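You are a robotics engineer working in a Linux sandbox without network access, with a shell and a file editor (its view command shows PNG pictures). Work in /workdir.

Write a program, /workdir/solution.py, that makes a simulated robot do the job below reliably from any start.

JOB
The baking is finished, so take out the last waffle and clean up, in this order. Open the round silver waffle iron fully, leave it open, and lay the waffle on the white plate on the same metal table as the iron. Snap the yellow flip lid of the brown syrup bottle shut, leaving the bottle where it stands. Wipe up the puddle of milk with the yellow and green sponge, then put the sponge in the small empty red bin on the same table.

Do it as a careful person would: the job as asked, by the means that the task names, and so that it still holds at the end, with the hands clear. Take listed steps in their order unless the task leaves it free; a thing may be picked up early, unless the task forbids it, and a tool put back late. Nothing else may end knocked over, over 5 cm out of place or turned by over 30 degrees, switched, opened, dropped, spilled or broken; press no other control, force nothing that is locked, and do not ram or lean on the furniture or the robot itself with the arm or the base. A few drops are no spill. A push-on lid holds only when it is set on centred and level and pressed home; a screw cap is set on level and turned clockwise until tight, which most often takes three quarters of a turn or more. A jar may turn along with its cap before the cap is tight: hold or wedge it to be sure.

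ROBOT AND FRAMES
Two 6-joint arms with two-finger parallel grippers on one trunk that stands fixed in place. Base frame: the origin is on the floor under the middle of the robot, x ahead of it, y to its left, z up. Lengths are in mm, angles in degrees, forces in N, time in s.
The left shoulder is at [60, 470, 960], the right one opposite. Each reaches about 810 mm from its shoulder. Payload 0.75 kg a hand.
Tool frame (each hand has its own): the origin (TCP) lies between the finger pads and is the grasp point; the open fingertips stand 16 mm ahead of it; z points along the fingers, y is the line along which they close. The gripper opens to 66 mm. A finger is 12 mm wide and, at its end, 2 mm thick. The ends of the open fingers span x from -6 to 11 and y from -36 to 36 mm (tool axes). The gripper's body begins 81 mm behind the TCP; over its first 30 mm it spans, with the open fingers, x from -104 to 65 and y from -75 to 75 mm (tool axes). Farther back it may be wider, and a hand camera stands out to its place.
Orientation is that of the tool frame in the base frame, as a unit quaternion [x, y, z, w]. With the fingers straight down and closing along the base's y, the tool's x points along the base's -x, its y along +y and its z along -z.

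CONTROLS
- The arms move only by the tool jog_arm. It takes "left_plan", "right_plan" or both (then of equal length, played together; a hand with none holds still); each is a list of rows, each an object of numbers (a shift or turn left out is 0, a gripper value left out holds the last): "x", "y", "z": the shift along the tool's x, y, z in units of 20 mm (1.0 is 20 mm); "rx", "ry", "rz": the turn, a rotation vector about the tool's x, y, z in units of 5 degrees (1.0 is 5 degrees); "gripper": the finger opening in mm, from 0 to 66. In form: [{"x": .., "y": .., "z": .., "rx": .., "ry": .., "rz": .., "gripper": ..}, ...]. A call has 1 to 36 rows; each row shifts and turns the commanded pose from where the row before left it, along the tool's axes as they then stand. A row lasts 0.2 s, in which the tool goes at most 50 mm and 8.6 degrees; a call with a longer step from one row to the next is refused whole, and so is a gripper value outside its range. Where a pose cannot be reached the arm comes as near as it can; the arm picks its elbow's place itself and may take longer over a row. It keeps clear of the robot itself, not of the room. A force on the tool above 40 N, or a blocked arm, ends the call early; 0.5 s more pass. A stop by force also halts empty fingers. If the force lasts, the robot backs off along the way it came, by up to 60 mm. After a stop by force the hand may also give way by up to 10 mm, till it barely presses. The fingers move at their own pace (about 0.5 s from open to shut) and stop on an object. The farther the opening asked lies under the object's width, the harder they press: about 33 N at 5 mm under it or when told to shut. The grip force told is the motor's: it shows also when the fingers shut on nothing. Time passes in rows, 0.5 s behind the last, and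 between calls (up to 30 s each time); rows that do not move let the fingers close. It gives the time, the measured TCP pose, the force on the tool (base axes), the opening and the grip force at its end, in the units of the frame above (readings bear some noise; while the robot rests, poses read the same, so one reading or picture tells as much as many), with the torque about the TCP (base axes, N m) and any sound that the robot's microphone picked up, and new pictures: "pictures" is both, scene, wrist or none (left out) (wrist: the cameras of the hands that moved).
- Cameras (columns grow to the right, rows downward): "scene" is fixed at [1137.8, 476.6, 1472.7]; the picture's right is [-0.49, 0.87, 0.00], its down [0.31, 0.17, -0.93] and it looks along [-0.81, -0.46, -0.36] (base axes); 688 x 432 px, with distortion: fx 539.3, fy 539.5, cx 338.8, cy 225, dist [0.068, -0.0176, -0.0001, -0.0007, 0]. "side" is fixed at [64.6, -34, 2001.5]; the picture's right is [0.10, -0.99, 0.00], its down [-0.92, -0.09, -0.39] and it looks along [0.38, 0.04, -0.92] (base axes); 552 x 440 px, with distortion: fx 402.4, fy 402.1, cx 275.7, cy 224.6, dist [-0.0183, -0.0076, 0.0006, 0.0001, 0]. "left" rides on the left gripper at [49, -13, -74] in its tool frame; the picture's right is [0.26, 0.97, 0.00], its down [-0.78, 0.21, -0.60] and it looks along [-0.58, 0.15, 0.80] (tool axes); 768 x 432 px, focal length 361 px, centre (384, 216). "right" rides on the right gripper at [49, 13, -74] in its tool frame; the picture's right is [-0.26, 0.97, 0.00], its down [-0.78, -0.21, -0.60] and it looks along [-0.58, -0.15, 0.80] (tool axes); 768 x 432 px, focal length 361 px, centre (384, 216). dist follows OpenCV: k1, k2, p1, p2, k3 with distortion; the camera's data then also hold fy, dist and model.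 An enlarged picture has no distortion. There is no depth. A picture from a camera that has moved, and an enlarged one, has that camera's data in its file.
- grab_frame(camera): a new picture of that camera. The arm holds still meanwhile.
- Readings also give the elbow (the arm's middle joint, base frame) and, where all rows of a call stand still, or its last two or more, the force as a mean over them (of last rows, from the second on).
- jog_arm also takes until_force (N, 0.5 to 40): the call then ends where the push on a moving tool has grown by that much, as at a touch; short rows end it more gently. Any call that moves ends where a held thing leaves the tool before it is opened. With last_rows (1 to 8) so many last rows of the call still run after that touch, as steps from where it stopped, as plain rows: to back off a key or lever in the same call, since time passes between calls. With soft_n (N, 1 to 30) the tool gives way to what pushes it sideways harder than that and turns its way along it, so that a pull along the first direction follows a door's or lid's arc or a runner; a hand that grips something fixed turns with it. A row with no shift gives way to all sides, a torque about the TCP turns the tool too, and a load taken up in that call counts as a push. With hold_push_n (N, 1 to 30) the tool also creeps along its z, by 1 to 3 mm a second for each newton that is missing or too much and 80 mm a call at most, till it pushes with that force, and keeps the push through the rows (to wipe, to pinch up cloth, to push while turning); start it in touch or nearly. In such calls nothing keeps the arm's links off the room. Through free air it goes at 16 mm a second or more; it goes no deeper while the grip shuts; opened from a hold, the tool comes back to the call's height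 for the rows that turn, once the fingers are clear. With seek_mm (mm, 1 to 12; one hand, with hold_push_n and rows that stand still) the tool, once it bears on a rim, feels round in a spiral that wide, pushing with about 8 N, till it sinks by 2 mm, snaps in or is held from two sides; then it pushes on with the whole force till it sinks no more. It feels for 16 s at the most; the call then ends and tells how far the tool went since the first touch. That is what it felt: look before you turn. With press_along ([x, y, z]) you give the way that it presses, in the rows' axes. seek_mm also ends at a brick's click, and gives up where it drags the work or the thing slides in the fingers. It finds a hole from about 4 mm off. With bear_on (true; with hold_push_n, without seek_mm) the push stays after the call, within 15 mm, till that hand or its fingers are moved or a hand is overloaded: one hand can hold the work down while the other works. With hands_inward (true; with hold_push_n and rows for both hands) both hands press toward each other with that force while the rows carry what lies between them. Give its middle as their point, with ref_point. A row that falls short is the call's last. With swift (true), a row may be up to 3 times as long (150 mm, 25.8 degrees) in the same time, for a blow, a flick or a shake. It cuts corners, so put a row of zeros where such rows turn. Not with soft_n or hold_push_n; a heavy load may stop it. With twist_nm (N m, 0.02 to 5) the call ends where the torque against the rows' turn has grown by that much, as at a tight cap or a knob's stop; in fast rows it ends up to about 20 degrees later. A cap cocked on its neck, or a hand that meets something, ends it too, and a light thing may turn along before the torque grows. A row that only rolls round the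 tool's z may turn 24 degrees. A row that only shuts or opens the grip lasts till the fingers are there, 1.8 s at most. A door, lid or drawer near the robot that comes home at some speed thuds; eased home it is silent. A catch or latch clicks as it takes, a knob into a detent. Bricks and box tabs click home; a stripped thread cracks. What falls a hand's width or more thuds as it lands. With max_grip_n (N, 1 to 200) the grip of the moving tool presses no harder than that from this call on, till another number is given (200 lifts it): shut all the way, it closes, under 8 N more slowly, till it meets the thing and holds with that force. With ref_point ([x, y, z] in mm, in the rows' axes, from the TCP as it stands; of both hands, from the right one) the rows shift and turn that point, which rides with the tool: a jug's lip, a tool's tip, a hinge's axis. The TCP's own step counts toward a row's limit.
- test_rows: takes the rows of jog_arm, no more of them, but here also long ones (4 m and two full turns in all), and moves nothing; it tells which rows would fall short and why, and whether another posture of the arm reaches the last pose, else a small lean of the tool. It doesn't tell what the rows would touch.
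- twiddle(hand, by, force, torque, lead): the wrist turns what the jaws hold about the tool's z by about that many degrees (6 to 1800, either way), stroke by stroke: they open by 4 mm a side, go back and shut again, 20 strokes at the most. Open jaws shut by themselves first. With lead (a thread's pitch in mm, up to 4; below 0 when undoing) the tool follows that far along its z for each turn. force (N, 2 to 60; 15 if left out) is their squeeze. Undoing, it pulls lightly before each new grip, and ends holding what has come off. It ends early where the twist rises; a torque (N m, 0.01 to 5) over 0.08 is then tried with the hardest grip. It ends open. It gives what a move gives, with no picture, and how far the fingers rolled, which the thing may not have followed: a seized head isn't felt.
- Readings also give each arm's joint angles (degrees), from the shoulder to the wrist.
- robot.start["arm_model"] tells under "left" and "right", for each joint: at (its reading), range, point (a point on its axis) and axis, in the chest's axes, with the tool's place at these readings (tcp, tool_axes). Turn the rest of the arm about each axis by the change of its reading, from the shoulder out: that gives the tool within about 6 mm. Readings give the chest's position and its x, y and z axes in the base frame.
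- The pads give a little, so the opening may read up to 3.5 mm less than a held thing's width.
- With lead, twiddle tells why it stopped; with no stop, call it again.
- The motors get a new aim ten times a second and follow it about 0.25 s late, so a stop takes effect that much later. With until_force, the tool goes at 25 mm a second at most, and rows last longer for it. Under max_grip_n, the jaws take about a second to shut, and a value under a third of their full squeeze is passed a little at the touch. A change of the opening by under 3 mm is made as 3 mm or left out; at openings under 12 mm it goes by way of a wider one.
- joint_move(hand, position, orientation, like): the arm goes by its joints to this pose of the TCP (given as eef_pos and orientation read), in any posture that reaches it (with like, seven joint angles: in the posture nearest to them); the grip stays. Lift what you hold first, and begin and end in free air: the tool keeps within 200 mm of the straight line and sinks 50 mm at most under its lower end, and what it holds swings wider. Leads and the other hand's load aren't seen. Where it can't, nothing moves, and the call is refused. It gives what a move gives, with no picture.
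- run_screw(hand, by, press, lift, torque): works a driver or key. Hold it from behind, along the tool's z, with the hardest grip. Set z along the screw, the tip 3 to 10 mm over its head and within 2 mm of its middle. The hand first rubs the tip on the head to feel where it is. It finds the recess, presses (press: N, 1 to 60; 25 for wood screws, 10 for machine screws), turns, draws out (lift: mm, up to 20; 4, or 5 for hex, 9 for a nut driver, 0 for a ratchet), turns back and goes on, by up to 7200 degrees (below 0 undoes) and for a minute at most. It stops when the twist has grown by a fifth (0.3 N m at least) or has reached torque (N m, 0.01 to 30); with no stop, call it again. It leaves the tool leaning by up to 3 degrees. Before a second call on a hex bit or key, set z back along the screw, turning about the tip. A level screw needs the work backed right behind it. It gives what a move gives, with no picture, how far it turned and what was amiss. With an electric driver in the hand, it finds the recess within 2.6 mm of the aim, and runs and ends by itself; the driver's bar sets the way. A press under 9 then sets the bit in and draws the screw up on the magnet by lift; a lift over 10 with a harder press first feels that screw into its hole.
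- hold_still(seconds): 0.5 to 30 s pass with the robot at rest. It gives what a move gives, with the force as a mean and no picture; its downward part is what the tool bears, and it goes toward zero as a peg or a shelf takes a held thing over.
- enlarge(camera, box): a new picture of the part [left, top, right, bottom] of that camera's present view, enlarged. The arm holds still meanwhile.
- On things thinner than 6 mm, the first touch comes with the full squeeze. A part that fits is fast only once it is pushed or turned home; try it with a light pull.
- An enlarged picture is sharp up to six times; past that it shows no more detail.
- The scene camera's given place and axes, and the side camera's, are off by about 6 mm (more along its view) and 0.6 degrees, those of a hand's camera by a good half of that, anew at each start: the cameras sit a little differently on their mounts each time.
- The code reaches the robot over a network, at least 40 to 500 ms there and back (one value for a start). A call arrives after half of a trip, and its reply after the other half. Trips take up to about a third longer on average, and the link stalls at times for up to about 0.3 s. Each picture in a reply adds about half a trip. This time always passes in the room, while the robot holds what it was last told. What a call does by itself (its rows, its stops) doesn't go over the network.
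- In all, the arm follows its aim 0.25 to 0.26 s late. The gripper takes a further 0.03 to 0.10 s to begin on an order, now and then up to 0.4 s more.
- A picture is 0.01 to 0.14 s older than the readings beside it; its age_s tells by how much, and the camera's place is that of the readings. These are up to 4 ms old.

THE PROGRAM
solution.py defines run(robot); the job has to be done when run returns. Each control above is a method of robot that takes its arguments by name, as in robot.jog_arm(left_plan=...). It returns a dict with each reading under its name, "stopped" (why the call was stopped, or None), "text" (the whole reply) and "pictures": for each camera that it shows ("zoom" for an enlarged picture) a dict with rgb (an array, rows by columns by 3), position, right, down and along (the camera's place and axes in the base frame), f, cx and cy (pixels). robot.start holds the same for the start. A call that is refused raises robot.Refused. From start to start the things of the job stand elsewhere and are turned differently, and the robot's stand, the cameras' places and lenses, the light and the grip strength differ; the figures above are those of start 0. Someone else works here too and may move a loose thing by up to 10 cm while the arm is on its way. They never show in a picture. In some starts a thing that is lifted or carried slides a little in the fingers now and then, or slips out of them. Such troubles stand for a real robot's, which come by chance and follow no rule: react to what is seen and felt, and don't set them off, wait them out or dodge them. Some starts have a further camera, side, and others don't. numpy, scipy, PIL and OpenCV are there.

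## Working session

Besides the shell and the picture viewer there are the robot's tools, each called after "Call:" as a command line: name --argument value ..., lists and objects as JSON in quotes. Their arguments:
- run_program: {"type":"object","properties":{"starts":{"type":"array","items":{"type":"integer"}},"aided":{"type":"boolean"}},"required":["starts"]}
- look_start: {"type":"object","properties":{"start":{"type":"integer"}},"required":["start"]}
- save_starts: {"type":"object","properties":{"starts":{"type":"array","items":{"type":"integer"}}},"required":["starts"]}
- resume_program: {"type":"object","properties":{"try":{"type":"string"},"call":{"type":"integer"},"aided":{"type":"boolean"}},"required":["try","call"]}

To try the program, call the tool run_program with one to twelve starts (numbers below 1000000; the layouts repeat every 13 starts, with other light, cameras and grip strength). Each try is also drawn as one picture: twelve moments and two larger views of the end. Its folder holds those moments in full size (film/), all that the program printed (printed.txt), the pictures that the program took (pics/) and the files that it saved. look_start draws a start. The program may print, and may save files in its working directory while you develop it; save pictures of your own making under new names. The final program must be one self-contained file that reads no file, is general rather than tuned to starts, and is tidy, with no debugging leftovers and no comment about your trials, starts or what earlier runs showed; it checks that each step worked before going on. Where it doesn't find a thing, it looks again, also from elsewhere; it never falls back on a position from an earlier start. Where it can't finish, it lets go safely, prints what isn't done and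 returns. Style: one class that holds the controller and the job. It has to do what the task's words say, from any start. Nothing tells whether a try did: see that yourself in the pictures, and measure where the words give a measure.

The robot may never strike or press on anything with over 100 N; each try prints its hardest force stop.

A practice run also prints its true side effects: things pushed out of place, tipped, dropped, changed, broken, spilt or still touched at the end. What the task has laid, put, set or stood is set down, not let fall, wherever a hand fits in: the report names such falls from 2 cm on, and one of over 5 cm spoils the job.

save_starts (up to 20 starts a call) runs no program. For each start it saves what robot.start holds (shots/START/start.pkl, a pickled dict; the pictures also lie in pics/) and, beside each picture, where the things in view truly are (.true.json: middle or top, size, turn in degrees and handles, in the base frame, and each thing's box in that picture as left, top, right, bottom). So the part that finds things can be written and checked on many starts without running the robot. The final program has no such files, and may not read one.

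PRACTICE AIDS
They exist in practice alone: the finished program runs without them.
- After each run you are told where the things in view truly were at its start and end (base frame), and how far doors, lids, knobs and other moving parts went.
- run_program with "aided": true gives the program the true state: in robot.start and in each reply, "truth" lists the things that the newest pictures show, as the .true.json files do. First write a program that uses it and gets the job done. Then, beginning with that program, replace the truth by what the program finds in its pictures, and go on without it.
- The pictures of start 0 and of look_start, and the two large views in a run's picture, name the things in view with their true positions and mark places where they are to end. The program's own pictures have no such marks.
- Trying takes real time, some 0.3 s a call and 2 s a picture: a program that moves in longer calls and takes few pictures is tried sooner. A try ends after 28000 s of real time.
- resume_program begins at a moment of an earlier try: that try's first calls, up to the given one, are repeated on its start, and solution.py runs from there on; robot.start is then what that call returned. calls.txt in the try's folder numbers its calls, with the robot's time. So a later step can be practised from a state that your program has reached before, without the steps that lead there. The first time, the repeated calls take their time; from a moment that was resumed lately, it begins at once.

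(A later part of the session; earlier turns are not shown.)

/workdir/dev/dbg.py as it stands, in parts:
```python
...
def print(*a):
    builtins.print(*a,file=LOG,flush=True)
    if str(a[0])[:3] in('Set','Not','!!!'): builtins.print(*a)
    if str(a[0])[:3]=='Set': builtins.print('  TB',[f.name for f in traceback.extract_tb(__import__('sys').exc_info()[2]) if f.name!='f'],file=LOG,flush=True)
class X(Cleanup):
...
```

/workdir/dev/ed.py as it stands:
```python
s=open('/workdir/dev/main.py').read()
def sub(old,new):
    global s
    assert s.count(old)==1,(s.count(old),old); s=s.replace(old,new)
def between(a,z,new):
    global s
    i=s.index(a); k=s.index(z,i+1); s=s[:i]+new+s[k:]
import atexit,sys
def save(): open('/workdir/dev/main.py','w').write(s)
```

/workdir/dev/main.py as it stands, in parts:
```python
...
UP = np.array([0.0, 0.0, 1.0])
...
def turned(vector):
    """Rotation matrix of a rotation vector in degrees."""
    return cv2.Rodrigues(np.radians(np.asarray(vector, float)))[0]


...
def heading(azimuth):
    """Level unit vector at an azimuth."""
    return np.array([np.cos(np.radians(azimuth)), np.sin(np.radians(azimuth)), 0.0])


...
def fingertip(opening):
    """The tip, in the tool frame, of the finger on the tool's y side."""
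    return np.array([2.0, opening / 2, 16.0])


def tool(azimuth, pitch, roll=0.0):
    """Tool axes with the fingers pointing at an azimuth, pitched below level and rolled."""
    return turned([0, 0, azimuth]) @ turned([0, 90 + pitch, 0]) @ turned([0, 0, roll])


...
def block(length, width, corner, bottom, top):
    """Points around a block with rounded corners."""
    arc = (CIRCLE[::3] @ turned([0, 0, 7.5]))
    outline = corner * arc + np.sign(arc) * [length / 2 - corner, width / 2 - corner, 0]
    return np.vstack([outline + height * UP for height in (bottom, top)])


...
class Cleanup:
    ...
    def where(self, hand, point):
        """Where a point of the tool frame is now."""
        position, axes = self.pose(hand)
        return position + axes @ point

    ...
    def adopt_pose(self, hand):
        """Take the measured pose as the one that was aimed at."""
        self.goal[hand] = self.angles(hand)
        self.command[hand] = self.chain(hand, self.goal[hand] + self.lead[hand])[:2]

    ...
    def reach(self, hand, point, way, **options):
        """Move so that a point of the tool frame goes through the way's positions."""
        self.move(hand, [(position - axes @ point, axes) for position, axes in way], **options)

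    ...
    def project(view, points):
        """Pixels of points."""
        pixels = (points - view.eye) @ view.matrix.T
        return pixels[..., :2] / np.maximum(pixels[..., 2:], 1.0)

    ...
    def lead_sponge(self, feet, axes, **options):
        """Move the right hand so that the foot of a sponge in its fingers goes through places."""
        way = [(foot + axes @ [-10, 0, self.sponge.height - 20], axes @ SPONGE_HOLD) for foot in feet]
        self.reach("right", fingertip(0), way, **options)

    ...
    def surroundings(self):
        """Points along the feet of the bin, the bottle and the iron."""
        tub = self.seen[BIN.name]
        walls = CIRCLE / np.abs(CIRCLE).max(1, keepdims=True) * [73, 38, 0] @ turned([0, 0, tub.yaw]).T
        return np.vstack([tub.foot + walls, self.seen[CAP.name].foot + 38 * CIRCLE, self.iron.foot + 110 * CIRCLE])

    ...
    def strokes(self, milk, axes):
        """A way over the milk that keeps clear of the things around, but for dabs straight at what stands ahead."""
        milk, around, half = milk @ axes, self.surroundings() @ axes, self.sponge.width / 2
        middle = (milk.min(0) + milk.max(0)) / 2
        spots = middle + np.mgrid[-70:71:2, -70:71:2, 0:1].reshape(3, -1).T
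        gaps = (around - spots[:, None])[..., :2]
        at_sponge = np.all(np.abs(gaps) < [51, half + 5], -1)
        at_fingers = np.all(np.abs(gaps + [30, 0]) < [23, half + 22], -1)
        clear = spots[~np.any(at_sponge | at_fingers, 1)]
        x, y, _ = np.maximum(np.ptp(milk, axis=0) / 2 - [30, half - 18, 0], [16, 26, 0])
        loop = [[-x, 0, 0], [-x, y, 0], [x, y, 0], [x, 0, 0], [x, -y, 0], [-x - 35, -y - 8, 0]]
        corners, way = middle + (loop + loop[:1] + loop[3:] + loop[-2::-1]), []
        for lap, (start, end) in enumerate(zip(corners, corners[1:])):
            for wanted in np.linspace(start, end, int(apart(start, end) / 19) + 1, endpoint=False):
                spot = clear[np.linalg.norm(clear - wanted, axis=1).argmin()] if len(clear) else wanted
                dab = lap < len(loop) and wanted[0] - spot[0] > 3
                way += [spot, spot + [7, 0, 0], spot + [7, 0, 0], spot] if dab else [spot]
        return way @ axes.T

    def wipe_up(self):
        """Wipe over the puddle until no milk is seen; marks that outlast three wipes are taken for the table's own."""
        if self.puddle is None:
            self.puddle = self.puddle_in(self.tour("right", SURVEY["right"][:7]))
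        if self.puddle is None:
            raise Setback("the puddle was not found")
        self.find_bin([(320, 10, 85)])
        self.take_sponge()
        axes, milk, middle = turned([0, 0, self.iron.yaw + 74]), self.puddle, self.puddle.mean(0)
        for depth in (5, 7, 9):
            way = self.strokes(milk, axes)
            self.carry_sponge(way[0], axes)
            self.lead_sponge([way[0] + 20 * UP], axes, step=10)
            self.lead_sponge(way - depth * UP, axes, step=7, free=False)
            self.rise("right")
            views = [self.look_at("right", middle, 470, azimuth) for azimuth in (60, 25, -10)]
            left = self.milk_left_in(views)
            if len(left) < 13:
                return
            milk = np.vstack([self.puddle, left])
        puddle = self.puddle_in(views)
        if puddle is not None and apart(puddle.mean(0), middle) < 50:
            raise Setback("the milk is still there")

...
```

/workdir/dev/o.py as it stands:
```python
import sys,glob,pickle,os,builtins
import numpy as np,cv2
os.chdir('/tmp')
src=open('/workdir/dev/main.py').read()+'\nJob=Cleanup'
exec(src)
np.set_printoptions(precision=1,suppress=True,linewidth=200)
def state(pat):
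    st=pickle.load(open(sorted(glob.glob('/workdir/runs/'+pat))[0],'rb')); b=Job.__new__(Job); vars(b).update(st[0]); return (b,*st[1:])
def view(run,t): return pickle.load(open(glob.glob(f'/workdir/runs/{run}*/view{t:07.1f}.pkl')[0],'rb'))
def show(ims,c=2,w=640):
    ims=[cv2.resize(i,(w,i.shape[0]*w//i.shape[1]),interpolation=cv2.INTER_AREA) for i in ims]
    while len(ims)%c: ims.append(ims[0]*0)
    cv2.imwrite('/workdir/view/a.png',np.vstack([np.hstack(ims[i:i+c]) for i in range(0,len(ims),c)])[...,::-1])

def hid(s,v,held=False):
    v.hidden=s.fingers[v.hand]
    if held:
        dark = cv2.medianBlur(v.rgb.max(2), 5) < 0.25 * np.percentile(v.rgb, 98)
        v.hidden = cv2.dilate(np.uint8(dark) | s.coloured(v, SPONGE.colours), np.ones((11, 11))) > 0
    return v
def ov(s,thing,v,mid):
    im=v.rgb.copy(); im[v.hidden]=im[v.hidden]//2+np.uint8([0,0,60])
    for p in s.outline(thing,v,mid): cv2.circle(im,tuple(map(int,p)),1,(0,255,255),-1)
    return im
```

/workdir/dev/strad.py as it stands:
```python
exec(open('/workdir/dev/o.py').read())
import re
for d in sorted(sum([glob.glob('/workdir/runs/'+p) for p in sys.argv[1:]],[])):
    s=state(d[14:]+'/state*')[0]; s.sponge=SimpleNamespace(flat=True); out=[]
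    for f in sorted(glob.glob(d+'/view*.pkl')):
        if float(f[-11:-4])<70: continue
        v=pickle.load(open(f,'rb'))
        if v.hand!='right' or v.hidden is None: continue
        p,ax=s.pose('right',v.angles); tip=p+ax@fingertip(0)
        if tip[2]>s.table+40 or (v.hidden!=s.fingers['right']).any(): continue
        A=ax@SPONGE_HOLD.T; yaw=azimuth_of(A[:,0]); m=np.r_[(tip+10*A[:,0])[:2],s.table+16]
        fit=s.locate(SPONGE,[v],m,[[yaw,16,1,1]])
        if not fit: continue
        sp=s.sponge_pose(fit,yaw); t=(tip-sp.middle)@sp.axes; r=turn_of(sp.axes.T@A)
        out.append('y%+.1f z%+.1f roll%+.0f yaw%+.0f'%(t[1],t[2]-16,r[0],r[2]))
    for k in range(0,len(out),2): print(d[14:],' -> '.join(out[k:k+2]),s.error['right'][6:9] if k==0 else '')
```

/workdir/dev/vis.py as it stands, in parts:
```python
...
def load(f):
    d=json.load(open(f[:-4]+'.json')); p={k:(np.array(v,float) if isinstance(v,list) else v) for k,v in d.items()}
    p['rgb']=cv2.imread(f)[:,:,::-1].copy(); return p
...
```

```bash
cd /workdir; cat > /tmp/p.py <<'E'
exec(open('/workdir/dev/ed.py').read())
sub('but for dabs straight at what stands ahead','but for short dabs at the bin\'s foot')
sub('''                dab = lap < len(loop) and wanted[0] - spot[0] > 3
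                way += [spot, spot + [7, 0, 0], spot + [7, 0, 0], spot] if dab else [spot]
''','''                way.append(spot)
                if lap < len(loop) and spot[1] - wanted[1] > 3:
                    way += [spot - [0, 7, 0]] * 2 + [spot]
''')
save()
E
python3 /tmp/p.py; dev/mk e15; python3 - <<'E'
exec(open('/workdir/dev/o.py').read())
ims=[]
for n in (127,124,131):
    s=state(f'049_start{n}/stateD*')[0]
    A=turned([0,0,s.iron.yaw+74]); w=s.strokes(s.puddle,A); c=s.puddle.mean(0)
    im=np.full((480,480,3),255,np.uint8); px=lambda p:np.int32(((p-c)[...,:2]*[1,-1]+120)*2)
    for p in px(s.puddle): cv2.circle(im,tuple(map(int,p)),2,(200,200,255),-1)
    for p in px(s.surroundings()): cv2.circle(im,tuple(map(int,p)),2,(255,0,0),-1)
    for p in w: cv2.polylines(im,[px(p+block(92,62,7,0,0)[:24]@A.T)],True,(0,150,0),1)
    cv2.polylines(im,[px(w)],False,(0,0,0),1); ims.append(im); print(len(w))
show(ims,3,400)
E
```

```text
79
76
67
```

View /workdir/view/a.png

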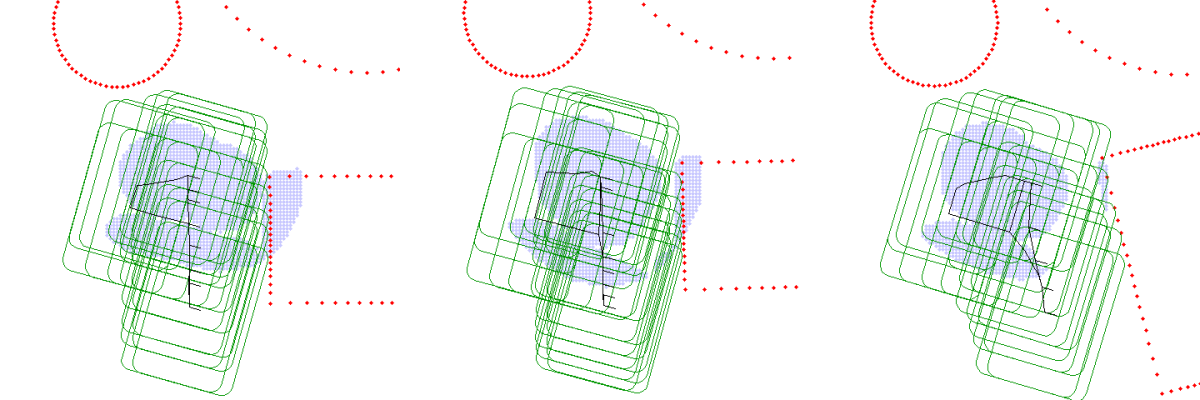

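Call:
run_program --starts '[127,124,125,131,132,128,114,101]' --aided true

```text
start 127: the program ran to its end; ended at 321 s after 177 calls; force stops 0; side effects: none; picture: runs/050_start127/film.png
truly, at the start (base frame, mm): waffle iron lid middle [480.0, -150.0, 925.0], turned to -0.0 degrees (shut 0.0, open 100.0); side plate middle [374.0, 98.0, 860.0], turned 3.0 degrees; maple flavour bottle flip lid middle [340.0, -214.0, 1037.0], turned to 70.0 degrees (shut 0.0, open 150.0); sponge middle [360.0, -397.0, 866.0]; red bin top [505.0, -360.0, 854.0], turned -90.0 degrees; maple flavour bottle middle [340.0, -230.0, 933.0], turned 0.0 degrees; small bin middle [505.0, -360.0, 878.0], turned -90.0 degrees; browning dial middle [490.0, -150.0, 954.0], turned to 0.0 degrees (shut 0.0, open 240.0); skewer fork middle [632.0, 624.0, 871.0], turned -91.0 degrees
truly, at the end (base frame, mm): waffle iron lid middle [480.0, -150.0, 925.0], turned to -0.0 degrees (shut 0.0, open 100.0); side plate middle [374.0, 98.0, 860.0], turned 3.0 degrees; maple flavour bottle flip lid middle [340.0, -230.0, 1021.0], turned to -0.0 degrees (shut 0.0, open 150.0); sponge middle [499.0, -358.0, 871.0]; red bin top [506.0, -360.0, 854.0], turned -90.0 degrees; maple flavour bottle middle [340.0, -230.0, 933.0], turned 0.0 degrees; small bin middle [506.0, -360.0, 878.0], turned -90.0 degrees; browning dial middle [490.0, -150.0, 954.0], turned to 0.0 degrees (shut 0.0, open 240.0); waffle iron middle [484.0, -150.0, 876.0], turned -90.0 degrees
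truly, parts that move: waffle iron lid turns from 0 (shut) to 100 (open) degrees: -0 at the start, -0 to -0 on the way, -0 at the end; maple flavour bottle flip lid turns from 0 (shut) to 150 (open) degrees: 70 at the start, -0 to 70 on the way, -0 at the end; browning dial turns from 0 (shut) to 240 (open) degrees: 0 at the start, 0 to 0 on the way, 0 at the end

start 124: the program ran to its end; ended at 300 s after 180 calls; force stops 0; side effects: none; picture: runs/050_start124/film.png
truly, at the start (base frame, mm): waffle iron lid middle [480.0, -100.0, 925.0], turned to -0.0 degrees (shut 0.0, open 100.0); side plate middle [395.0, 70.0, 860.0], turned -90.0 degrees; maple flavour bottle flip lid middle [340.0, -164.0, 1037.0], turned to 70.0 degrees (shut 0.0, open 150.0); sponge middle [354.0, -355.0, 866.0]; red bin top [505.0, -310.0, 854.0], turned -90.0 degrees; maple flavour bottle middle [340.0, -180.0, 933.0], turned 0.0 degrees; small bin middle [505.0, -310.0, 878.0], turned -90.0 degrees
truly, at the end (base frame, mm): waffle iron lid middle [480.0, -100.0, 925.0], turned to -0.0 degrees (shut 0.0, open 100.0); side plate middle [395.0, 70.0, 860.0], turned -90.0 degrees; maple flavour bottle flip lid middle [340.0, -180.0, 1021.0], turned to -0.0 degrees (shut 0.0, open 150.0); sponge middle [512.0, -308.0, 871.0]; red bin top [507.0, -309.0, 854.0], turned -90.0 degrees; maple flavour bottle middle [340.0, -180.0, 933.0], turned 0.0 degrees; small bin middle [507.0, -309.0, 878.0], turned -90.0 degrees; browning dial middle [490.0, -100.0, 954.0], turned to 0.0 degrees (shut 0.0, open 240.0)
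truly, parts that move: waffle iron lid turns from 0 (shut) to 100 (open) degrees: -0 at the start, -0 to -0 on the way, -0 at the end; maple flavour bottle flip lid turns from 0 (shut) to 150 (open) degrees: 70 at the start, -0 to 70 on the way, -0 at the end; browning dial turns from 0 (shut) to 240 (open) degrees: 0 at the start, 0 to 0 on the way, 0 at the end

start 125: the program ran to its end; ended at 474 s after 248 calls; force stops 0; side effects: none; picture: runs/050_start125/film.png
truly, at the start (base frame, mm): waffle iron lid middle [480.0, -100.0, 925.0], turned to -0.0 degrees (shut 0.0, open 100.0); side plate middle [385.0, 133.0, 860.0], turned -84.0 degrees; maple flavour bottle flip lid middle [340.0, -164.0, 1037.0], turned to 70.0 degrees (shut 0.0, open 150.0); sponge middle [370.0, -360.0, 866.0]; red bin top [505.0, -310.0, 854.0], turned -90.0 degrees; maple flavour bottle middle [340.0, -180.0, 933.0], turned 0.0 degrees; small bin middle [505.0, -310.0, 878.0], turned -90.0 degrees
truly, at the end (base frame, mm): waffle iron lid middle [480.0, -100.0, 925.0], turned to -0.0 degrees (shut 0.0, open 100.0); side plate middle [385.0, 133.0, 860.0], turned -84.0 degrees; maple flavour bottle flip lid middle [340.0, -180.0, 1021.0], turned to -0.0 degrees (shut 0.0, open 150.0); sponge middle [497.0, -310.0, 870.0]; red bin top [508.0, -308.0, 854.0], turned -90.0 degrees; maple flavour bottle middle [340.0, -180.0, 933.0], turned 0.0 degrees; small bin middle [508.0, -308.0, 878.0], turned -90.0 degrees; browning dial middle [490.0, -100.0, 954.0], turned to 0.0 degrees (shut 0.0, open 240.0)
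truly, parts that move: waffle iron lid turns from 0 (shut) to 100 (open) degrees: -0 at the start, -0 to -0 on the way, -0 at the end; maple flavour bottle flip lid turns from 0 (shut) to 150 (open) degrees: 70 at the start, -0 to 70 on the way, -0 at the end; browning dial turns from 0 (shut) to 240 (open) degrees: 0 at the start, 0 to 0 on the way, 0 at the end
Setback in wiping up the milk: the right arm does not get on

start 131: the program ran to its end; ended at 262 s after 181 calls; force stops 0; side effects: none; picture: runs/050_start131/film.png
truly, at the start (base frame, mm): waffle iron lid middle [480.0, -100.0, 925.0], turned to -0.0 degrees (shut 0.0, open 100.0); side plate middle [419.0, 186.0, 860.0], turned 0.0 degrees; maple flavour bottle flip lid middle [340.0, -164.0, 1037.0], turned to 70.0 degrees (shut 0.0, open 150.0); sponge middle [351.0, -355.0, 866.0]; red bin top [497.0, -321.0, 854.0], turned -166.0 degrees; maple flavour bottle middle [340.0, -180.0, 933.0], turned 0.0 degrees; small bin middle [497.0, -321.0, 878.0], turned -166.0 degrees
truly, at the end (base frame, mm): waffle iron lid middle [480.0, -100.0, 925.0], turned to -0.0 degrees (shut 0.0, open 100.0); side plate middle [419.0, 186.0, 860.0], turned 0.0 degrees; maple flavour bottle flip lid middle [340.0, -180.0, 1021.0], turned to -0.0 degrees (shut 0.0, open 150.0); sponge middle [499.0, -326.0, 870.0]; red bin top [497.0, -321.0, 854.0], turned -166.0 degrees; maple flavour bottle middle [340.0, -180.0, 933.0], turned 0.0 degrees; small bin middle [497.0, -321.0, 878.0], turned -166.0 degrees; browning dial middle [490.0, -100.0, 954.0], turned to 0.0 degrees (shut 0.0, open 240.0)
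truly, parts that move: waffle iron lid turns from 0 (shut) to 100 (open) degrees: -0 at the start, -0 to -0 on the way, -0 at the end; maple flavour bottle flip lid turns from 0 (shut) to 150 (open) degrees: 70 at the start, -0 to 70 on the way, -0 at the end; browning dial turns from 0 (shut) to 240 (open) degrees: 0 at the start, 0 to 0 on the way, 0 at the end

start 132: the program ran to its end; ended at 288 s after 181 calls; force stops 0; side effects: none; picture: runs/050_start132/film.png
truly, at the start (base frame, mm): waffle iron lid middle [480.0, -100.0, 925.0], turned to -0.0 degrees (shut 0.0, open 100.0); side plate middle [392.0, 193.0, 860.0], turned 168.0 degrees; maple flavour bottle flip lid middle [340.0, -164.0, 1037.0], turned to 70.0 degrees (shut 0.0, open 150.0); sponge middle [355.0, -348.0, 866.0]; red bin top [505.0, -310.0, 854.0], turned -90.0 degrees; maple flavour bottle middle [340.0, -180.0, 933.0], turned 0.0 degrees; small bin middle [505.0, -310.0, 878.0], turned -90.0 degrees
truly, at the end (base frame, mm): waffle iron lid middle [480.0, -100.0, 925.0], turned to -0.0 degrees (shut 0.0, open 100.0); side plate middle [392.0, 193.0, 860.0], turned 168.0 degrees; maple flavour bottle flip lid middle [340.0, -180.0, 1021.0], turned to -0.0 degrees (shut 0.0, open 150.0); sponge middle [493.0, -310.0, 870.0]; red bin top [505.0, -310.0, 854.0], turned -90.0 degrees; maple flavour bottle middle [340.0, -180.0, 933.0], turned 0.0 degrees; small bin middle [505.0, -310.0, 878.0], turned -90.0 degrees; browning dial middle [490.0, -100.0, 954.0], turned to 0.0 degrees (shut 0.0, open 240.0)
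truly, parts that move: waffle iron lid turns from 0 (shut) to 100 (open) degrees: -0 at the start, -0 to -0 on the way, -0 at the end; maple flavour bottle flip lid turns from 0 (shut) to 150 (open) degrees: 70 at the start, -0 to 70 on the way, -0 at the end; browning dial turns from 0 (shut) to 240 (open) degrees: 0 at the start, 0 to 0 on the way, 0 at the end

start 128: the program ran to its end; ended at 308 s after 189 calls; force stops 0; side effects: none; picture: runs/050_start128/film.png
truly, at the start (base frame, mm): waffle iron lid middle [480.0, -100.0, 925.0], turned to -0.0 degrees (shut 0.0, open 100.0); side plate middle [416.0, 135.0, 860.0], turned -167.0 degrees; maple flavour bottle flip lid middle [340.0, -164.0, 1037.0], turned to 70.0 degrees (shut 0.0, open 150.0); sponge middle [352.0, -364.0, 866.0]; red bin top [505.0, -310.0, 854.0], turned -90.0 degrees; maple flavour bottle middle [340.0, -180.0, 933.0], turned 0.0 degrees; small bin middle [505.0, -310.0, 878.0], turned -90.0 degrees
truly, at the end (base frame, mm): waffle iron lid middle [480.0, -100.0, 925.0], turned to -0.0 degrees (shut 0.0, open 100.0); side plate middle [416.0, 135.0, 860.0], turned -167.0 degrees; maple flavour bottle flip lid middle [340.0, -180.0, 1021.0], turned to -0.0 degrees (shut 0.0, open 150.0); sponge middle [495.0, -308.0, 871.0]; red bin top [507.0, -310.0, 855.0], turned -90.0 degrees; maple flavour bottle middle [340.0, -180.0, 933.0], turned 0.0 degrees; small bin middle [506.0, -310.0, 879.0], turned -90.0 degrees; browning dial middle [490.0, -100.0, 954.0], turned to 0.0 degrees (shut 0.0, open 240.0)
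truly, parts that move: waffle iron lid turns from 0 (shut) to 100 (open) degrees: -0 at the start, -0 to -0 on the way, -0 at the end; maple flavour bottle flip lid turns from 0 (shut) to 150 (open) degrees: 70 at the start, -0 to 70 on the way, -0 at the end; browning dial turns from 0 (shut) to 240 (open) degrees: 0 at the start, 0 to 0 on the way, 0 at the end

start 114: the program ran to its end; ended at 415 s after 201 calls; force stops 0; side effects: none; picture: runs/050_start114/film.png
truly, at the start (base frame, mm): waffle iron lid middle [480.0, -150.0, 925.0], turned to -0.0 degrees (shut 0.0, open 100.0); side plate middle [374.0, 98.0, 860.0], turned 3.0 degrees; maple flavour bottle flip lid middle [340.0, -214.0, 1037.0], turned to 70.0 degrees (shut 0.0, open 150.0); sponge middle [360.0, -397.0, 866.0]; red bin top [505.0, -360.0, 854.0], turned -90.0 degrees; maple flavour bottle middle [340.0, -230.0, 933.0], turned 0.0 degrees; small bin middle [505.0, -360.0, 878.0], turned -90.0 degrees; browning dial middle [490.0, -150.0, 954.0], turned to 0.0 degrees (shut 0.0, open 240.0); skewer fork middle [632.0, 624.0, 871.0], turned -91.0 degrees
truly, at the end (base frame, mm): waffle iron lid middle [480.0, -150.0, 925.0], turned to -0.0 degrees (shut 0.0, open 100.0); side plate middle [374.0, 98.0, 860.0], turned 3.0 degrees; maple flavour bottle flip lid middle [340.0, -230.0, 1021.0], turned to -0.0 degrees (shut 0.0, open 150.0); sponge middle [496.0, -362.0, 870.0]; red bin top [505.0, -360.0, 854.0], turned -90.0 degrees; maple flavour bottle middle [340.0, -230.0, 933.0], turned 0.0 degrees; small bin middle [505.0, -360.0, 878.0], turned -90.0 degrees; browning dial middle [490.0, -150.0, 954.0], turned to 0.0 degrees (shut 0.0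, open 240.0); waffle iron middle [484.0, -150.0, 876.0], turned -90.0 degrees
truly, parts that move: waffle iron lid turns from 0 (shut) to 100 (open) degrees: -0 at the start, -0 to -0 on the way, -0 at the end; maple flavour bottle flip lid turns from 0 (shut) to 150 (open) degrees: 70 at the start, -0 to 70 on the way, -0 at the end; browning dial turns from 0 (shut) to 240 (open) degrees: 0 at the start, 0 to 0 on the way, 0 at the end

start 101: the program ran to its end; ended at 317 s after 186 calls; force stops 0; side effects: none; picture: runs/050_start101/film.png
truly, at the start (base frame, mm): waffle iron lid middle [480.0, -150.0, 925.0], turned to -0.0 degrees (shut 0.0, open 100.0); side plate middle [374.0, 98.0, 860.0], turned 3.0 degrees; maple flavour bottle flip lid middle [340.0, -214.0, 1037.0], turned to 70.0 degrees (shut 0.0, open 150.0); sponge middle [360.0, -397.0, 866.0]; red bin top [505.0, -360.0, 854.0], turned -90.0 degrees; maple flavour bottle middle [340.0, -230.0, 933.0], turned 0.0 degrees; small bin middle [505.0, -360.0, 878.0], turned -90.0 degrees; browning dial middle [490.0, -150.0, 954.0], turned to 0.0 degrees (shut 0.0, open 240.0); skewer fork middle [632.0, 624.0, 871.0], turned -91.0 degrees
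truly, at the end (base frame, mm): waffle iron lid middle [480.0, -150.0, 925.0], turned to -0.0 degrees (shut 0.0, open 100.0); side plate middle [374.0, 98.0, 860.0], turned 3.0 degrees; maple flavour bottle flip lid middle [340.0, -230.0, 1021.0], turned to -0.0 degrees (shut 0.0, open 150.0); sponge middle [494.0, -362.0, 870.0]; red bin top [505.0, -360.0, 854.0], turned -90.0 degrees; maple flavour bottle middle [340.0, -230.0, 933.0], turned 0.0 degrees; small bin middle [505.0, -360.0, 878.0], turned -90.0 degrees; browning dial middle [490.0, -150.0, 954.0], turned to 0.0 degrees (shut 0.0, open 240.0); waffle iron middle [484.0, -150.0, 876.0], turned -90.0 degrees
truly, parts that move: waffle iron lid turns from 0 (shut) to 100 (open) degrees: -0 at the start, -0 to -0 on the way, -0 at the end; maple flavour bottle flip lid turns from 0 (shut) to 150 (open) degrees: 70 at the start, -0 to 70 on the way, -0 at the end; browning dial turns from 0 (shut) to 240 (open) degrees: 0 at the start, 0 to 0 on the way, 0 at the end
```

```bash
cd /workdir; python3 dev/strad.py '050*'; grep -h "milk" runs/050*/log.txt | tr '\n' ';'; echo; grep -c left-stop runs/050*/log.txt; sed -n '/grasp/,$p' runs/050_start125/log.txt | head -40; cat > /tmp/z1.py <<'E'
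exec(open('/workdir/dev/o.py').read())
ims=[]
for f in sorted(glob.glob('/workdir/runs/'+sys.argv[1]+'/stateZ*')):
    s,V=state(f[14:])[:2]
    c=s.puddle.mean(0); v=V[1]
    g=np.stack(np.meshgrid(np.arange(-70,70,.4),np.arange(70,-70,-.4),0.0),-1)[:,:,0]+c
    im=cv2.remap(v.rgb,np.float32(s.project(v,g)),None,cv2.INTER_CUBIC); cv2.putText(im,f[14:26],(5,15),0,.5,(0,0,255))
    ims.append(im)
show(ims,4,300)
E
python3 /tmp/z1.py '050*'
```

```text
050_start101 y-1.0 z-5.0 roll-0 yaw-5 -> y-0.8 z-17.6 roll-0 yaw-1 [ 4.5  1.8 -3.7]
050_start114 y-1.4 z-4.0 roll-0 yaw-5 -> y-0.2 z-16.9 roll-1 yaw-1 [ 4.8  3.8 -8.9]
050_start124 y+0.8 z-3.5 roll-0 yaw+3 -> y-0.7 z-17.1 roll-1 yaw+1 [-0.2 -1.8 -5.5]
050_start125 y+0.6 z-2.5 roll-1 yaw+1 -> y-0.6 z-17.7 roll-0 yaw-1 [-2.4 -1.3  3. ]
050_start125 y+1.1 z-6.4 roll+0 yaw+3 -> y+0.6 z-19.5 roll-1 yaw+1 
050_start127 y-1.1 z-5.0 roll-1 yaw-4 -> y-0.9 z-16.7 roll-1 yaw-2 [ 0.8 -1.8 -4.3]
050_start128 y+1.0 z-4.9 roll-1 yaw+5 -> y-0.3 z-19.2 roll+0 yaw+1 [-0.3 -0.3 -3.4]
050_start131 y-1.4 z-3.4 roll-0 yaw-4 -> y-2.0 z-17.6 roll+2 yaw-4 [-4.4 -1.9  8.1]
050_start132 y+1.0 z-4.6 roll-1 yaw+3 -> y+0.1 z-18.5 roll-0 yaw+0 [ 1.8 -2.5 -0.7]
237 milk 1;251 milk 15;326 milk 2;228 milk 5;Setback in wiping up the milk: the right arm does not get on;408 milk 6;238 milk 2;234 milk 1;197 milk 0;215 milk 8;
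runs/050_start101/log.txt:1
runs/050_start114/log.txt:2
runs/050_start124/log.txt:1
runs/050_start125/log.txt:12
runs/050_start127/log.txt:0
runs/050_start128/log.txt:2
runs/050_start131/log.txt:1
runs/050_start132/log.txt:1
147 grasp 47.6 4.7
149 S [ 371.9 -354.   874.4] [ 361.9 -354.   885.5] 47.6 3.9 
150 sponge [ 377.3 -354.3  850. ] 2 [28.7 -1.8 -4.8]
150 off [ 5.2 -0.3 -7.5] [-1.3 -6.2  1.6]
154 S [ 383.3 -319.8  872. ] [ 381.2 -329.9  881.9] 47.6 3.9 
155 S [ 383.3 -319.8  870. ] [ 382.7 -330.4  881.8] 47.6 4.6 
188 left-stop 47.6 4.7 click
221 left-stop 47.6 5.5 click
236 left-stop 47.6 4.4 click
239 left-stop 47.6 4.8 click
254 left-stop 47.6 5.1 click
257 left-stop 47.6 5.0 click
267 left-stop 47.6 5.2 click
270 left-stop 47.6 5.1 click
286 left-stop 47.6 4.6 click
290 left-stop 47.6 4.3 click
Setback in wiping up the milk: the right arm does not get on
  TB ['work', 'wipe_up', 'lead_sponge', 'reach', 'move']
320 bin [ 509.9 -308.4  850. ] 0 []
326 sponge [ 371.3 -352.4  850. ] 1 [18.  -2.1 -0.9]
331 S [ 371.  -351.7  886. ] [ 359.3 -351.4  895.6] 65.9 0.1 
332 sponge [ 370.2 -351.9  850. ] 1 [18.5 -0.6  1.3]
332 off [-1.   0.5  0.5] [ 1.5  2.2 -0. ]
341 sponge [ 371.8 -344.9  850. ] -3 [18.4 -1.4  1.5]
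341 off [ 1.7 -1.  -0. ] [-0.7  0.3 -3.3]
343 S [ 371.4 -345.2  852.4] [ 362.6 -343.4  864.4] 65.9 0.1 
344 sponge [ 371.9 -344.2  850. ] -3 [17.7 -0.2  1.5]
344 off [ 0.1  0.7 -0.7] [ 1.2 -0.  -0.4]
347 left-stop 47.6 4.6 click
348 grasp 47.6 4.6
349 S [ 371.4 -345.2  874.4] [ 361.1 -344.5  885.2] 47.2 4.6 
350 sponge [ 372.6 -346.   850. ] -2 [32.7 -0.4 -0.6]
350 off [ 1.  -1.  -3.7] [ 1.  -2.2  0.3]
355 S [ 383.3 -319.8  872. ] [ 381.6 -330.2  882.7] 47.2 4.2 
356 S [ 383.3 -319.8  870. ] [ 383.1 -329.7  881.7] 47.2 4.2 
391 S [ 371.7 -316.6  845. ] [ 369.1 -326.   858.8] 47.6 5.0 
408 milk 6
417 bin [ 509.7 -308.4  850. ] 180 []
425 S [ 509.7 -308.4  940. ] [ 499.8 -309.   950.3] 47.6 4.3 
426 S [ 509.7 -308.4  918. ] [ 498.6 -307.6  926.5] 47.6 4.6 
```

View /workdir/view/a.png

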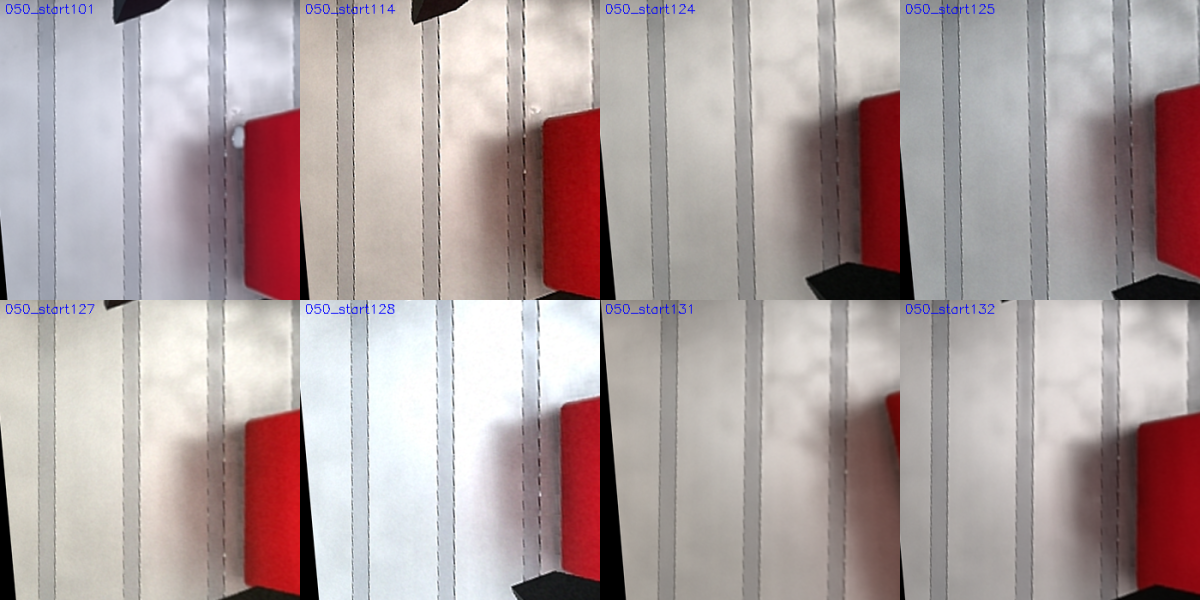

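```bash
cd /workdir; for d in runs/04[6-9]*; do echo $d $(grep -m1 waffletop $d/log.txt); done; ls runs/048_start132 | grep -v view | head -20; sed -n 60,92p runs/048_start132/calls.txt | cut -c1-150
```

```text
runs/046_start106 waffletop 21240 [ 490.6 -102.4 903.1]
runs/046_start111 waffletop 20512 [485.7 -92.1 903.6]
runs/046_start112 waffletop 21124 [490.5 -97.1 902.1]
runs/046_start113 waffletop 22076 [ 491.6 -104.9 903. ]
runs/046_start114 waffletop 21132 [ 487. -145.4 905.7]
runs/047_start115 waffletop 20512 [491.3 -97.3 901.1]
runs/047_start116 waffletop 21608 [ 492.1 -100. 903.5]
runs/047_start117 waffletop 21900 [ 489.8 -100.2 902.5]
runs/047_start118 waffletop 21856 [490.9 -98.5 903.3]
runs/047_start119 waffletop 21716 [ 490.1 -100.8 904.8]
runs/047_start120 waffletop 21272 [490.7 -99. 903.1]
runs/048_start121 134 waffletop [485.7 -90.7 851.6] [50. 52. 54.]
runs/048_start122 122 waffletop [487. -96.6 853.2] [50. 52. 54.]
runs/048_start123 122 waffletop [487.9 -95.7 851.7] [48. 52. 52.]
runs/048_start124 144 waffletop [487.7 -92.1 849.4] [52. 52. 54.]
runs/048_start125 126 waffletop [490.1 -98.5 850.9] [50. 54. 54.]
runs/048_start126 174 waffletop [ 486.1 -105.4 852.3] [50. 52. 52.]
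runs/048_start127 155 waffletop [ 491.6 -146.2 850.2] [52. 54. 56.]
runs/048_start128 136 waffletop [493. -98.4 850.8] [50. 54. 54.]
runs/048_start129 122 waffletop [ 491.9 -102.4 850.6] [52. 54. 56.]
runs/048_start130 128 waffletop [488.5 -98.2 850.5] [50. 52. 52.]
runs/048_start131 124 waffletop [ 489.4 -100.4 851.8] [50. 52. 54.]
runs/048_start132 131 waffletop [ 503.8 -103.3 850.5] [48. 52. 52.]
runs/049_start124 140 waffletop [486.9 -94. 851. ] [50. 52. 52.]
runs/049_start125 124 waffletop [489.4 -99.1 851.3] [50. 52. 52.]
runs/049_start127 158 waffletop [ 489.2 -146.2 852.7] [52. 54. 54.]
runs/049_start131 121 waffletop [ 491.1 -100. 852. ] [50. 52. 52.]
runs/049_start132 131 waffletop [ 492. -102.9 851.8] [48. 52. 52.]
calls.txt
film
film.png
log.txt
pics
printed.txt
solution.py
stateA89.pkl
stateD371.pkl
stateD425.pkl
stateI124.pkl
stateL259.pkl
stateS287.pkl
stateW131.pkl
stateW185.pkl
stateW252.pkl
60 74.1 s hold_still
61 74.3 s grab_frame
62 76.1 s jog_arm
63 77.2 s hold_still
64 77.5 s grab_frame
65 79.2 s jog_arm
66 80.4 s hold_still
67 80.6 s grab_frame
68 82.1 s jog_arm
69 83.3 s hold_still
70 83.5 s grab_frame
71 89.5 s jog_arm
72 95.5 s jog_arm
73 97.1 s jog_arm
74 98.3 s jog_arm
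75 99.6 s jog_arm
76 101.2 s jog_arm
77 102.7 s jog_arm
78 104.2 s jog_arm
79 105.7 s jog_arm
80 107.1 s jog_arm
81 108.6 s jog_arm
82 109.9 s jog_arm
83 111.2 s jog_arm
84 113.7 s jog_arm
85 118.7 s jog_arm
86 121.0 s jog_arm
87 123.2 s jog_arm
88 124.4 s hold_still
89 124.6 s grab_frame
90 126.4 s jog_arm
91 127.6 s hold_still
92 127.8 s grab_frame
```

```bash
cd /workdir; cat > /tmp/p.py <<'E'
exec(open('/workdir/dev/ed.py').read())
sub('way += [spot - [0, 7, 0]] * 2 + [spot]','way += [spot - [0, 9, 0]] * 2 + [spot]')
sub('''            self.lead_sponge(way - depth * UP, axes, step=7, free=False)
''','''            for part in np.array_split(way, 10):
                self.lead_sponge(part - depth * UP, axes, step=7, free=False)
''')
save()
E
python3 /tmp/p.py; cat > solution.py <<'E'
def run(robot):
    for c in ('scene','right'):
        print([(t['name'],t.get('centre')) for t in robot.grab_frame(camera=c)['truth'] if 'iron' in t['name']])
E
```

```text
(no output)
```

Call:
resume_program --try "048_start132" --call 74 --aided true

```text
start 132: the program ran to its end; ended at 99 s after 2 calls; force stops 0; side effects: iron lid is still touched; sponge was laid on the spill, not wiped over it; picture: runs/051_start132/film.png
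truly, at the start (base frame, mm): waffle iron lid middle [480.0, -100.0, 925.0], turned to -0.0 degrees (shut 0.0, open 100.0); side plate middle [392.0, 193.0, 860.0], turned 168.0 degrees; maple flavour bottle flip lid middle [340.0, -164.0, 1037.0], turned to 70.0 degrees (shut 0.0, open 150.0); sponge middle [355.0, -348.0, 866.0]; red bin top [505.0, -310.0, 854.0], turned -90.0 degrees; maple flavour bottle middle [340.0, -180.0, 933.0], turned 0.0 degrees; small bin middle [505.0, -310.0, 878.0], turned -90.0 degrees
truly, at the end (base frame, mm): waffle iron lid middle [481.0, -100.0, 931.0], turned to 2.9 degrees (shut 0.0, open 100.0); side plate middle [392.0, 193.0, 860.0], turned 168.0 degrees; maple flavour bottle flip lid middle [340.0, -164.0, 1037.0], turned to 70.0 degrees (shut 0.0, open 150.0); sponge middle [355.0, -348.0, 866.0]; red bin top [505.0, -310.0, 854.0], turned -90.0 degrees; maple flavour bottle middle [340.0, -180.0, 933.0], turned 0.0 degrees; browning dial middle [492.0, -100.0, 960.0], turned to 0.0 degrees (shut 0.0, open 240.0); waffle iron middle [484.0, -100.0, 876.0], turned -90.0 degrees; front pull cord middle [484.0, 0.0, 862.0]; rear pull cord middle [488.0, 9.0, 867.0]; small bin middle [505.0, -310.0, 878.0], turned -90.0 degrees; lid pull block middle [630.0, 40.0, 868.0], turned -90.0 degrees; waffle iron cord middle [756.0, -74.0, 862.0]; paper towel middle [754.0, -69.0, 851.0], its own corners [[560.0, 66.0, 851.0], [560.0, -204.0, 851.0], [949.0, -203.0, 850.0], [946.0, 66.0, 854.0]], 100% lying open; batter tub middle [708.0, 137.0, 895.0], turned -90.0 degrees; paper towel middle [728.0, -290.0, 850.0], its own corners [[558.0, -180.0, 850.0], [558.0, -400.0, 850.0], [898.0, -400.0, 850.0], [898.0, -180.0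, 850.0]], 100% lying open
truly, parts that move: waffle iron lid turns from 0 (shut) to 100 (open) degrees: -0 at the start, -0 to 2.9 on the way, 2.9 at the end; maple flavour bottle flip lid turns from 0 (shut) to 150 (open) degrees: 70 at the start, 70 to 70 on the way, 70 at the end; browning dial turns from 0 (shut) to 240 (open) degrees: 0 at the start, 0 to 0 on the way, 0 at the end
[('waffle iron lid', [481.0, -100.0, 931.0]), ('waffle iron', [484.0, -100.0, 876.0]), ('waffle iron cord', [756.0, -74.0, 862.0])]
[('waffle iron lid', [481.0, -100.0, 931.0]), ('waffle iron', [484.0, -100.0, 876.0]), ('waffle iron cord', [756.0, -74.0, 862.0])]
```

Call:
resume_program --try "048_start132" --call 81 --aided true

```text
start 132: the program ran to its end; ended at 109 s after 2 calls; force stops 0; side effects: iron lid is still touched; sponge was laid on the spill, not wiped over it; picture: runs/052_start132/film.png
truly, at the start (base frame, mm): waffle iron lid middle [480.0, -100.0, 925.0], turned to -0.0 degrees (shut 0.0, open 100.0); side plate middle [392.0, 193.0, 860.0], turned 168.0 degrees; maple flavour bottle flip lid middle [340.0, -164.0, 1037.0], turned to 70.0 degrees (shut 0.0, open 150.0); sponge middle [355.0, -348.0, 866.0]; red bin top [505.0, -310.0, 854.0], turned -90.0 degrees; maple flavour bottle middle [340.0, -180.0, 933.0], turned 0.0 degrees; small bin middle [505.0, -310.0, 878.0], turned -90.0 degrees
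truly, at the end (base frame, mm): waffle iron lid middle [609.0, -100.0, 1034.0], turned to 82.9 degrees (shut 0.0, open 100.0); waffle middle [490.0, -100.0, 897.0]; side plate middle [392.0, 193.0, 860.0], turned 168.0 degrees; maple flavour bottle flip lid middle [340.0, -164.0, 1037.0], turned to 70.0 degrees (shut 0.0, open 150.0); sponge middle [355.0, -348.0, 866.0]; red bin top [505.0, -310.0, 854.0], turned -90.0 degrees; browning dial middle [639.0, -100.0, 1027.0], turned to 0.0 degrees (shut 0.0, open 240.0); front pull cord middle [565.0, -28.0, 962.0]; rear pull cord middle [574.0, -1.0, 959.0]; waffle iron middle [484.0, -100.0, 876.0], turned -90.0 degrees; lid pull block middle [630.0, 40.0, 868.0], turned -90.0 degrees; maple flavour bottle middle [340.0, -180.0, 933.0], turned 0.0 degrees; waffle iron cord middle [756.0, -74.0, 862.0]; paper towel middle [754.0, -69.0, 851.0], its own corners [[560.0, 66.0, 851.0], [560.0, -204.0, 851.0], [949.0, -203.0, 850.0], [946.0, 66.0, 854.0]], 100% lying open; batter tub middle [708.0, 137.0, 895.0], turned -90.0 degrees; small bin middle [505.0, -310.0, 878.0], turned -90.0 degrees
truly, parts that move: waffle iron lid turns from 0 (shut) to 100 (open) degrees: -0 at the start, -0 to 82.9 on the way, 82.9 at the end; maple flavour bottle flip lid turns from 0 (shut) to 150 (open) degrees: 70 at the start, 70 to 70 on the way, 70 at the end; browning dial turns from 0 (shut) to 240 (open) degrees: 0 at the start, 0 to 0 on the way, 0 at the end
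[('waffle iron lid', [608.0, -100.0, 1034.0]), ('waffle iron', [484.0, -100.0, 876.0]), ('waffle iron cord', [756.0, -74.0, 862.0])]
[('waffle iron lid', [609.0, -100.0, 1034.0]), ('waffle iron', [484.0, -100.0, 876.0]), ('waffle iron cord', [756.0, -74.0, 862.0])]
```

Call:
resume_program --try "048_start132" --call 83 --aided true

```text
start 132: the program ran to its end; ended at 112 s after 2 calls; force stops 0; side effects: iron lid is still touched; sponge was laid on the spill, not wiped over it; picture: runs/053_start132/film.png
truly, at the start (base frame, mm): waffle iron lid middle [480.0, -100.0, 925.0], turned to -0.0 degrees (shut 0.0, open 100.0); side plate middle [392.0, 193.0, 860.0], turned 168.0 degrees; maple flavour bottle flip lid middle [340.0, -164.0, 1037.0], turned to 70.0 degrees (shut 0.0, open 150.0); sponge middle [355.0, -348.0, 866.0]; red bin top [505.0, -310.0, 854.0], turned -90.0 degrees; maple flavour bottle middle [340.0, -180.0, 933.0], turned 0.0 degrees; small bin middle [505.0, -310.0, 878.0], turned -90.0 degrees
truly, at the end (base frame, mm): waffle iron lid middle [660.0, -96.0, 1027.0], turned to 100.0 degrees (shut 0.0, open 100.0); waffle middle [504.0, -103.0, 897.0]; side plate middle [392.0, 193.0, 860.0], turned 168.0 degrees; maple flavour bottle flip lid middle [340.0, -164.0, 1037.0], turned to 70.0 degrees (shut 0.0, open 150.0); sponge middle [355.0, -348.0, 866.0]; red bin top [505.0, -310.0, 854.0], turned -90.0 degrees; browning dial middle [687.0, -95.0, 1012.0], turned to 0.0 degrees (shut 0.0, open 240.0); front pull cord middle [625.0, -33.0, 957.0]; rear pull cord middle [624.0, -12.0, 959.0]; lid pull block middle [631.0, 39.0, 868.0], turned -88.0 degrees; waffle iron cord middle [768.0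, -68.0, 862.0]; waffle iron middle [498.0, -103.0, 877.0], turned -88.0 degrees; paper towel middle [758.0, -68.0, 853.0], its own corners [[561.0, 62.0, 859.0], [578.0, -204.0, 851.0], [947.0, -204.0, 850.0], [949.0, 65.0, 854.0]], 99% lying open; batter tub middle [708.0, 137.0, 895.0], turned -90.0 degrees; waffle iron plug middle [882.0, -89.0, 870.0], turned -6.0 degrees; paper towel middle [728.0, -290.0, 850.0], its own corners [[558.0, -180.0, 850.0], [558.0, -400.0, 850.0], [898.0, -400.0, 850.0], [898.0, -180.0, 850.0]], 100% lying open
truly, parts that move: waffle iron lid turns from 0 (shut) to 100 (open) degrees: -0 at the start, -0 to 100 on the way, 100 at the end; maple flavour bottle flip lid turns from 0 (shut) to 150 (open) degrees: 70 at the start, 70 to 70 on the way, 70 at the end; browning dial turns from 0 (shut) to 240 (open) degrees: 0 at the start, 0 to 0 on the way, 0 at the end
[('waffle iron lid', [658.0, -96.0, 1027.0]), ('waffle iron cord', [765.0, -68.0, 862.0]), ('waffle iron', [495.0, -104.0, 878.0]), ('waffle iron plug', [882.0, -89.0, 870.0])]
[('waffle iron lid', [659.0, -96.0, 1027.0]), ('waffle iron cord', [765.0, -68.0, 862.0]), ('waffle iron', [495.0, -104.0, 878.0]), ('waffle iron plug', [882.0, -89.0, 870.0])]
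```

```bash
cd /workdir; cat > dev/e16.py <<'E'
def run(robot):
    s=X.__new__(X); s.setbacks=0; vars(s).update(pickle.load(open('/workdir/runs/048_start132/stateA89.pkl','rb'))[0]); s.robot=robot
    s.reading.update(robot.start); s.adopt_pose('right'); iron,tip=s.iron,fingertip(66)
    def under_handle(angle, radius):
        arm = radius * (np.sin(np.radians(angle)) * UP - np.cos(np.radians(angle)) * heading(iron.yaw))
        axes = tool(iron.yaw + np.interp(angle, [30, 80], [5, 32]), np.interp(angle, [0, 45, 100], [10, 25, 15]), -90)
        return iron.hinge + arm + 22 * heading(iron.yaw + 90), axes
    for a in (None,95,97,99,101,103):
        if a: s.reach('right',tip,[under_handle(a,251)],step=4,free=False)
        r=robot.hold_still(seconds=1.0); s.reading.update(r); arm=s.where('right',tip)-iron.hinge
        T={t['name']:t for t in robot.grab_frame(camera='scene')['truth']}
        builtins.print(a,round(np.degrees(np.arctan2(arm[2],-arm[0])),1),{k:v for k,v in T['waffle iron lid'].items() if k in('centre','angle','turn','value','degrees')},T['waffle iron']['centre'],r['right_ft_force'])
    builtins.print(T['waffle iron lid'])
E
dev/mk e16
```

```text
(no output)
```

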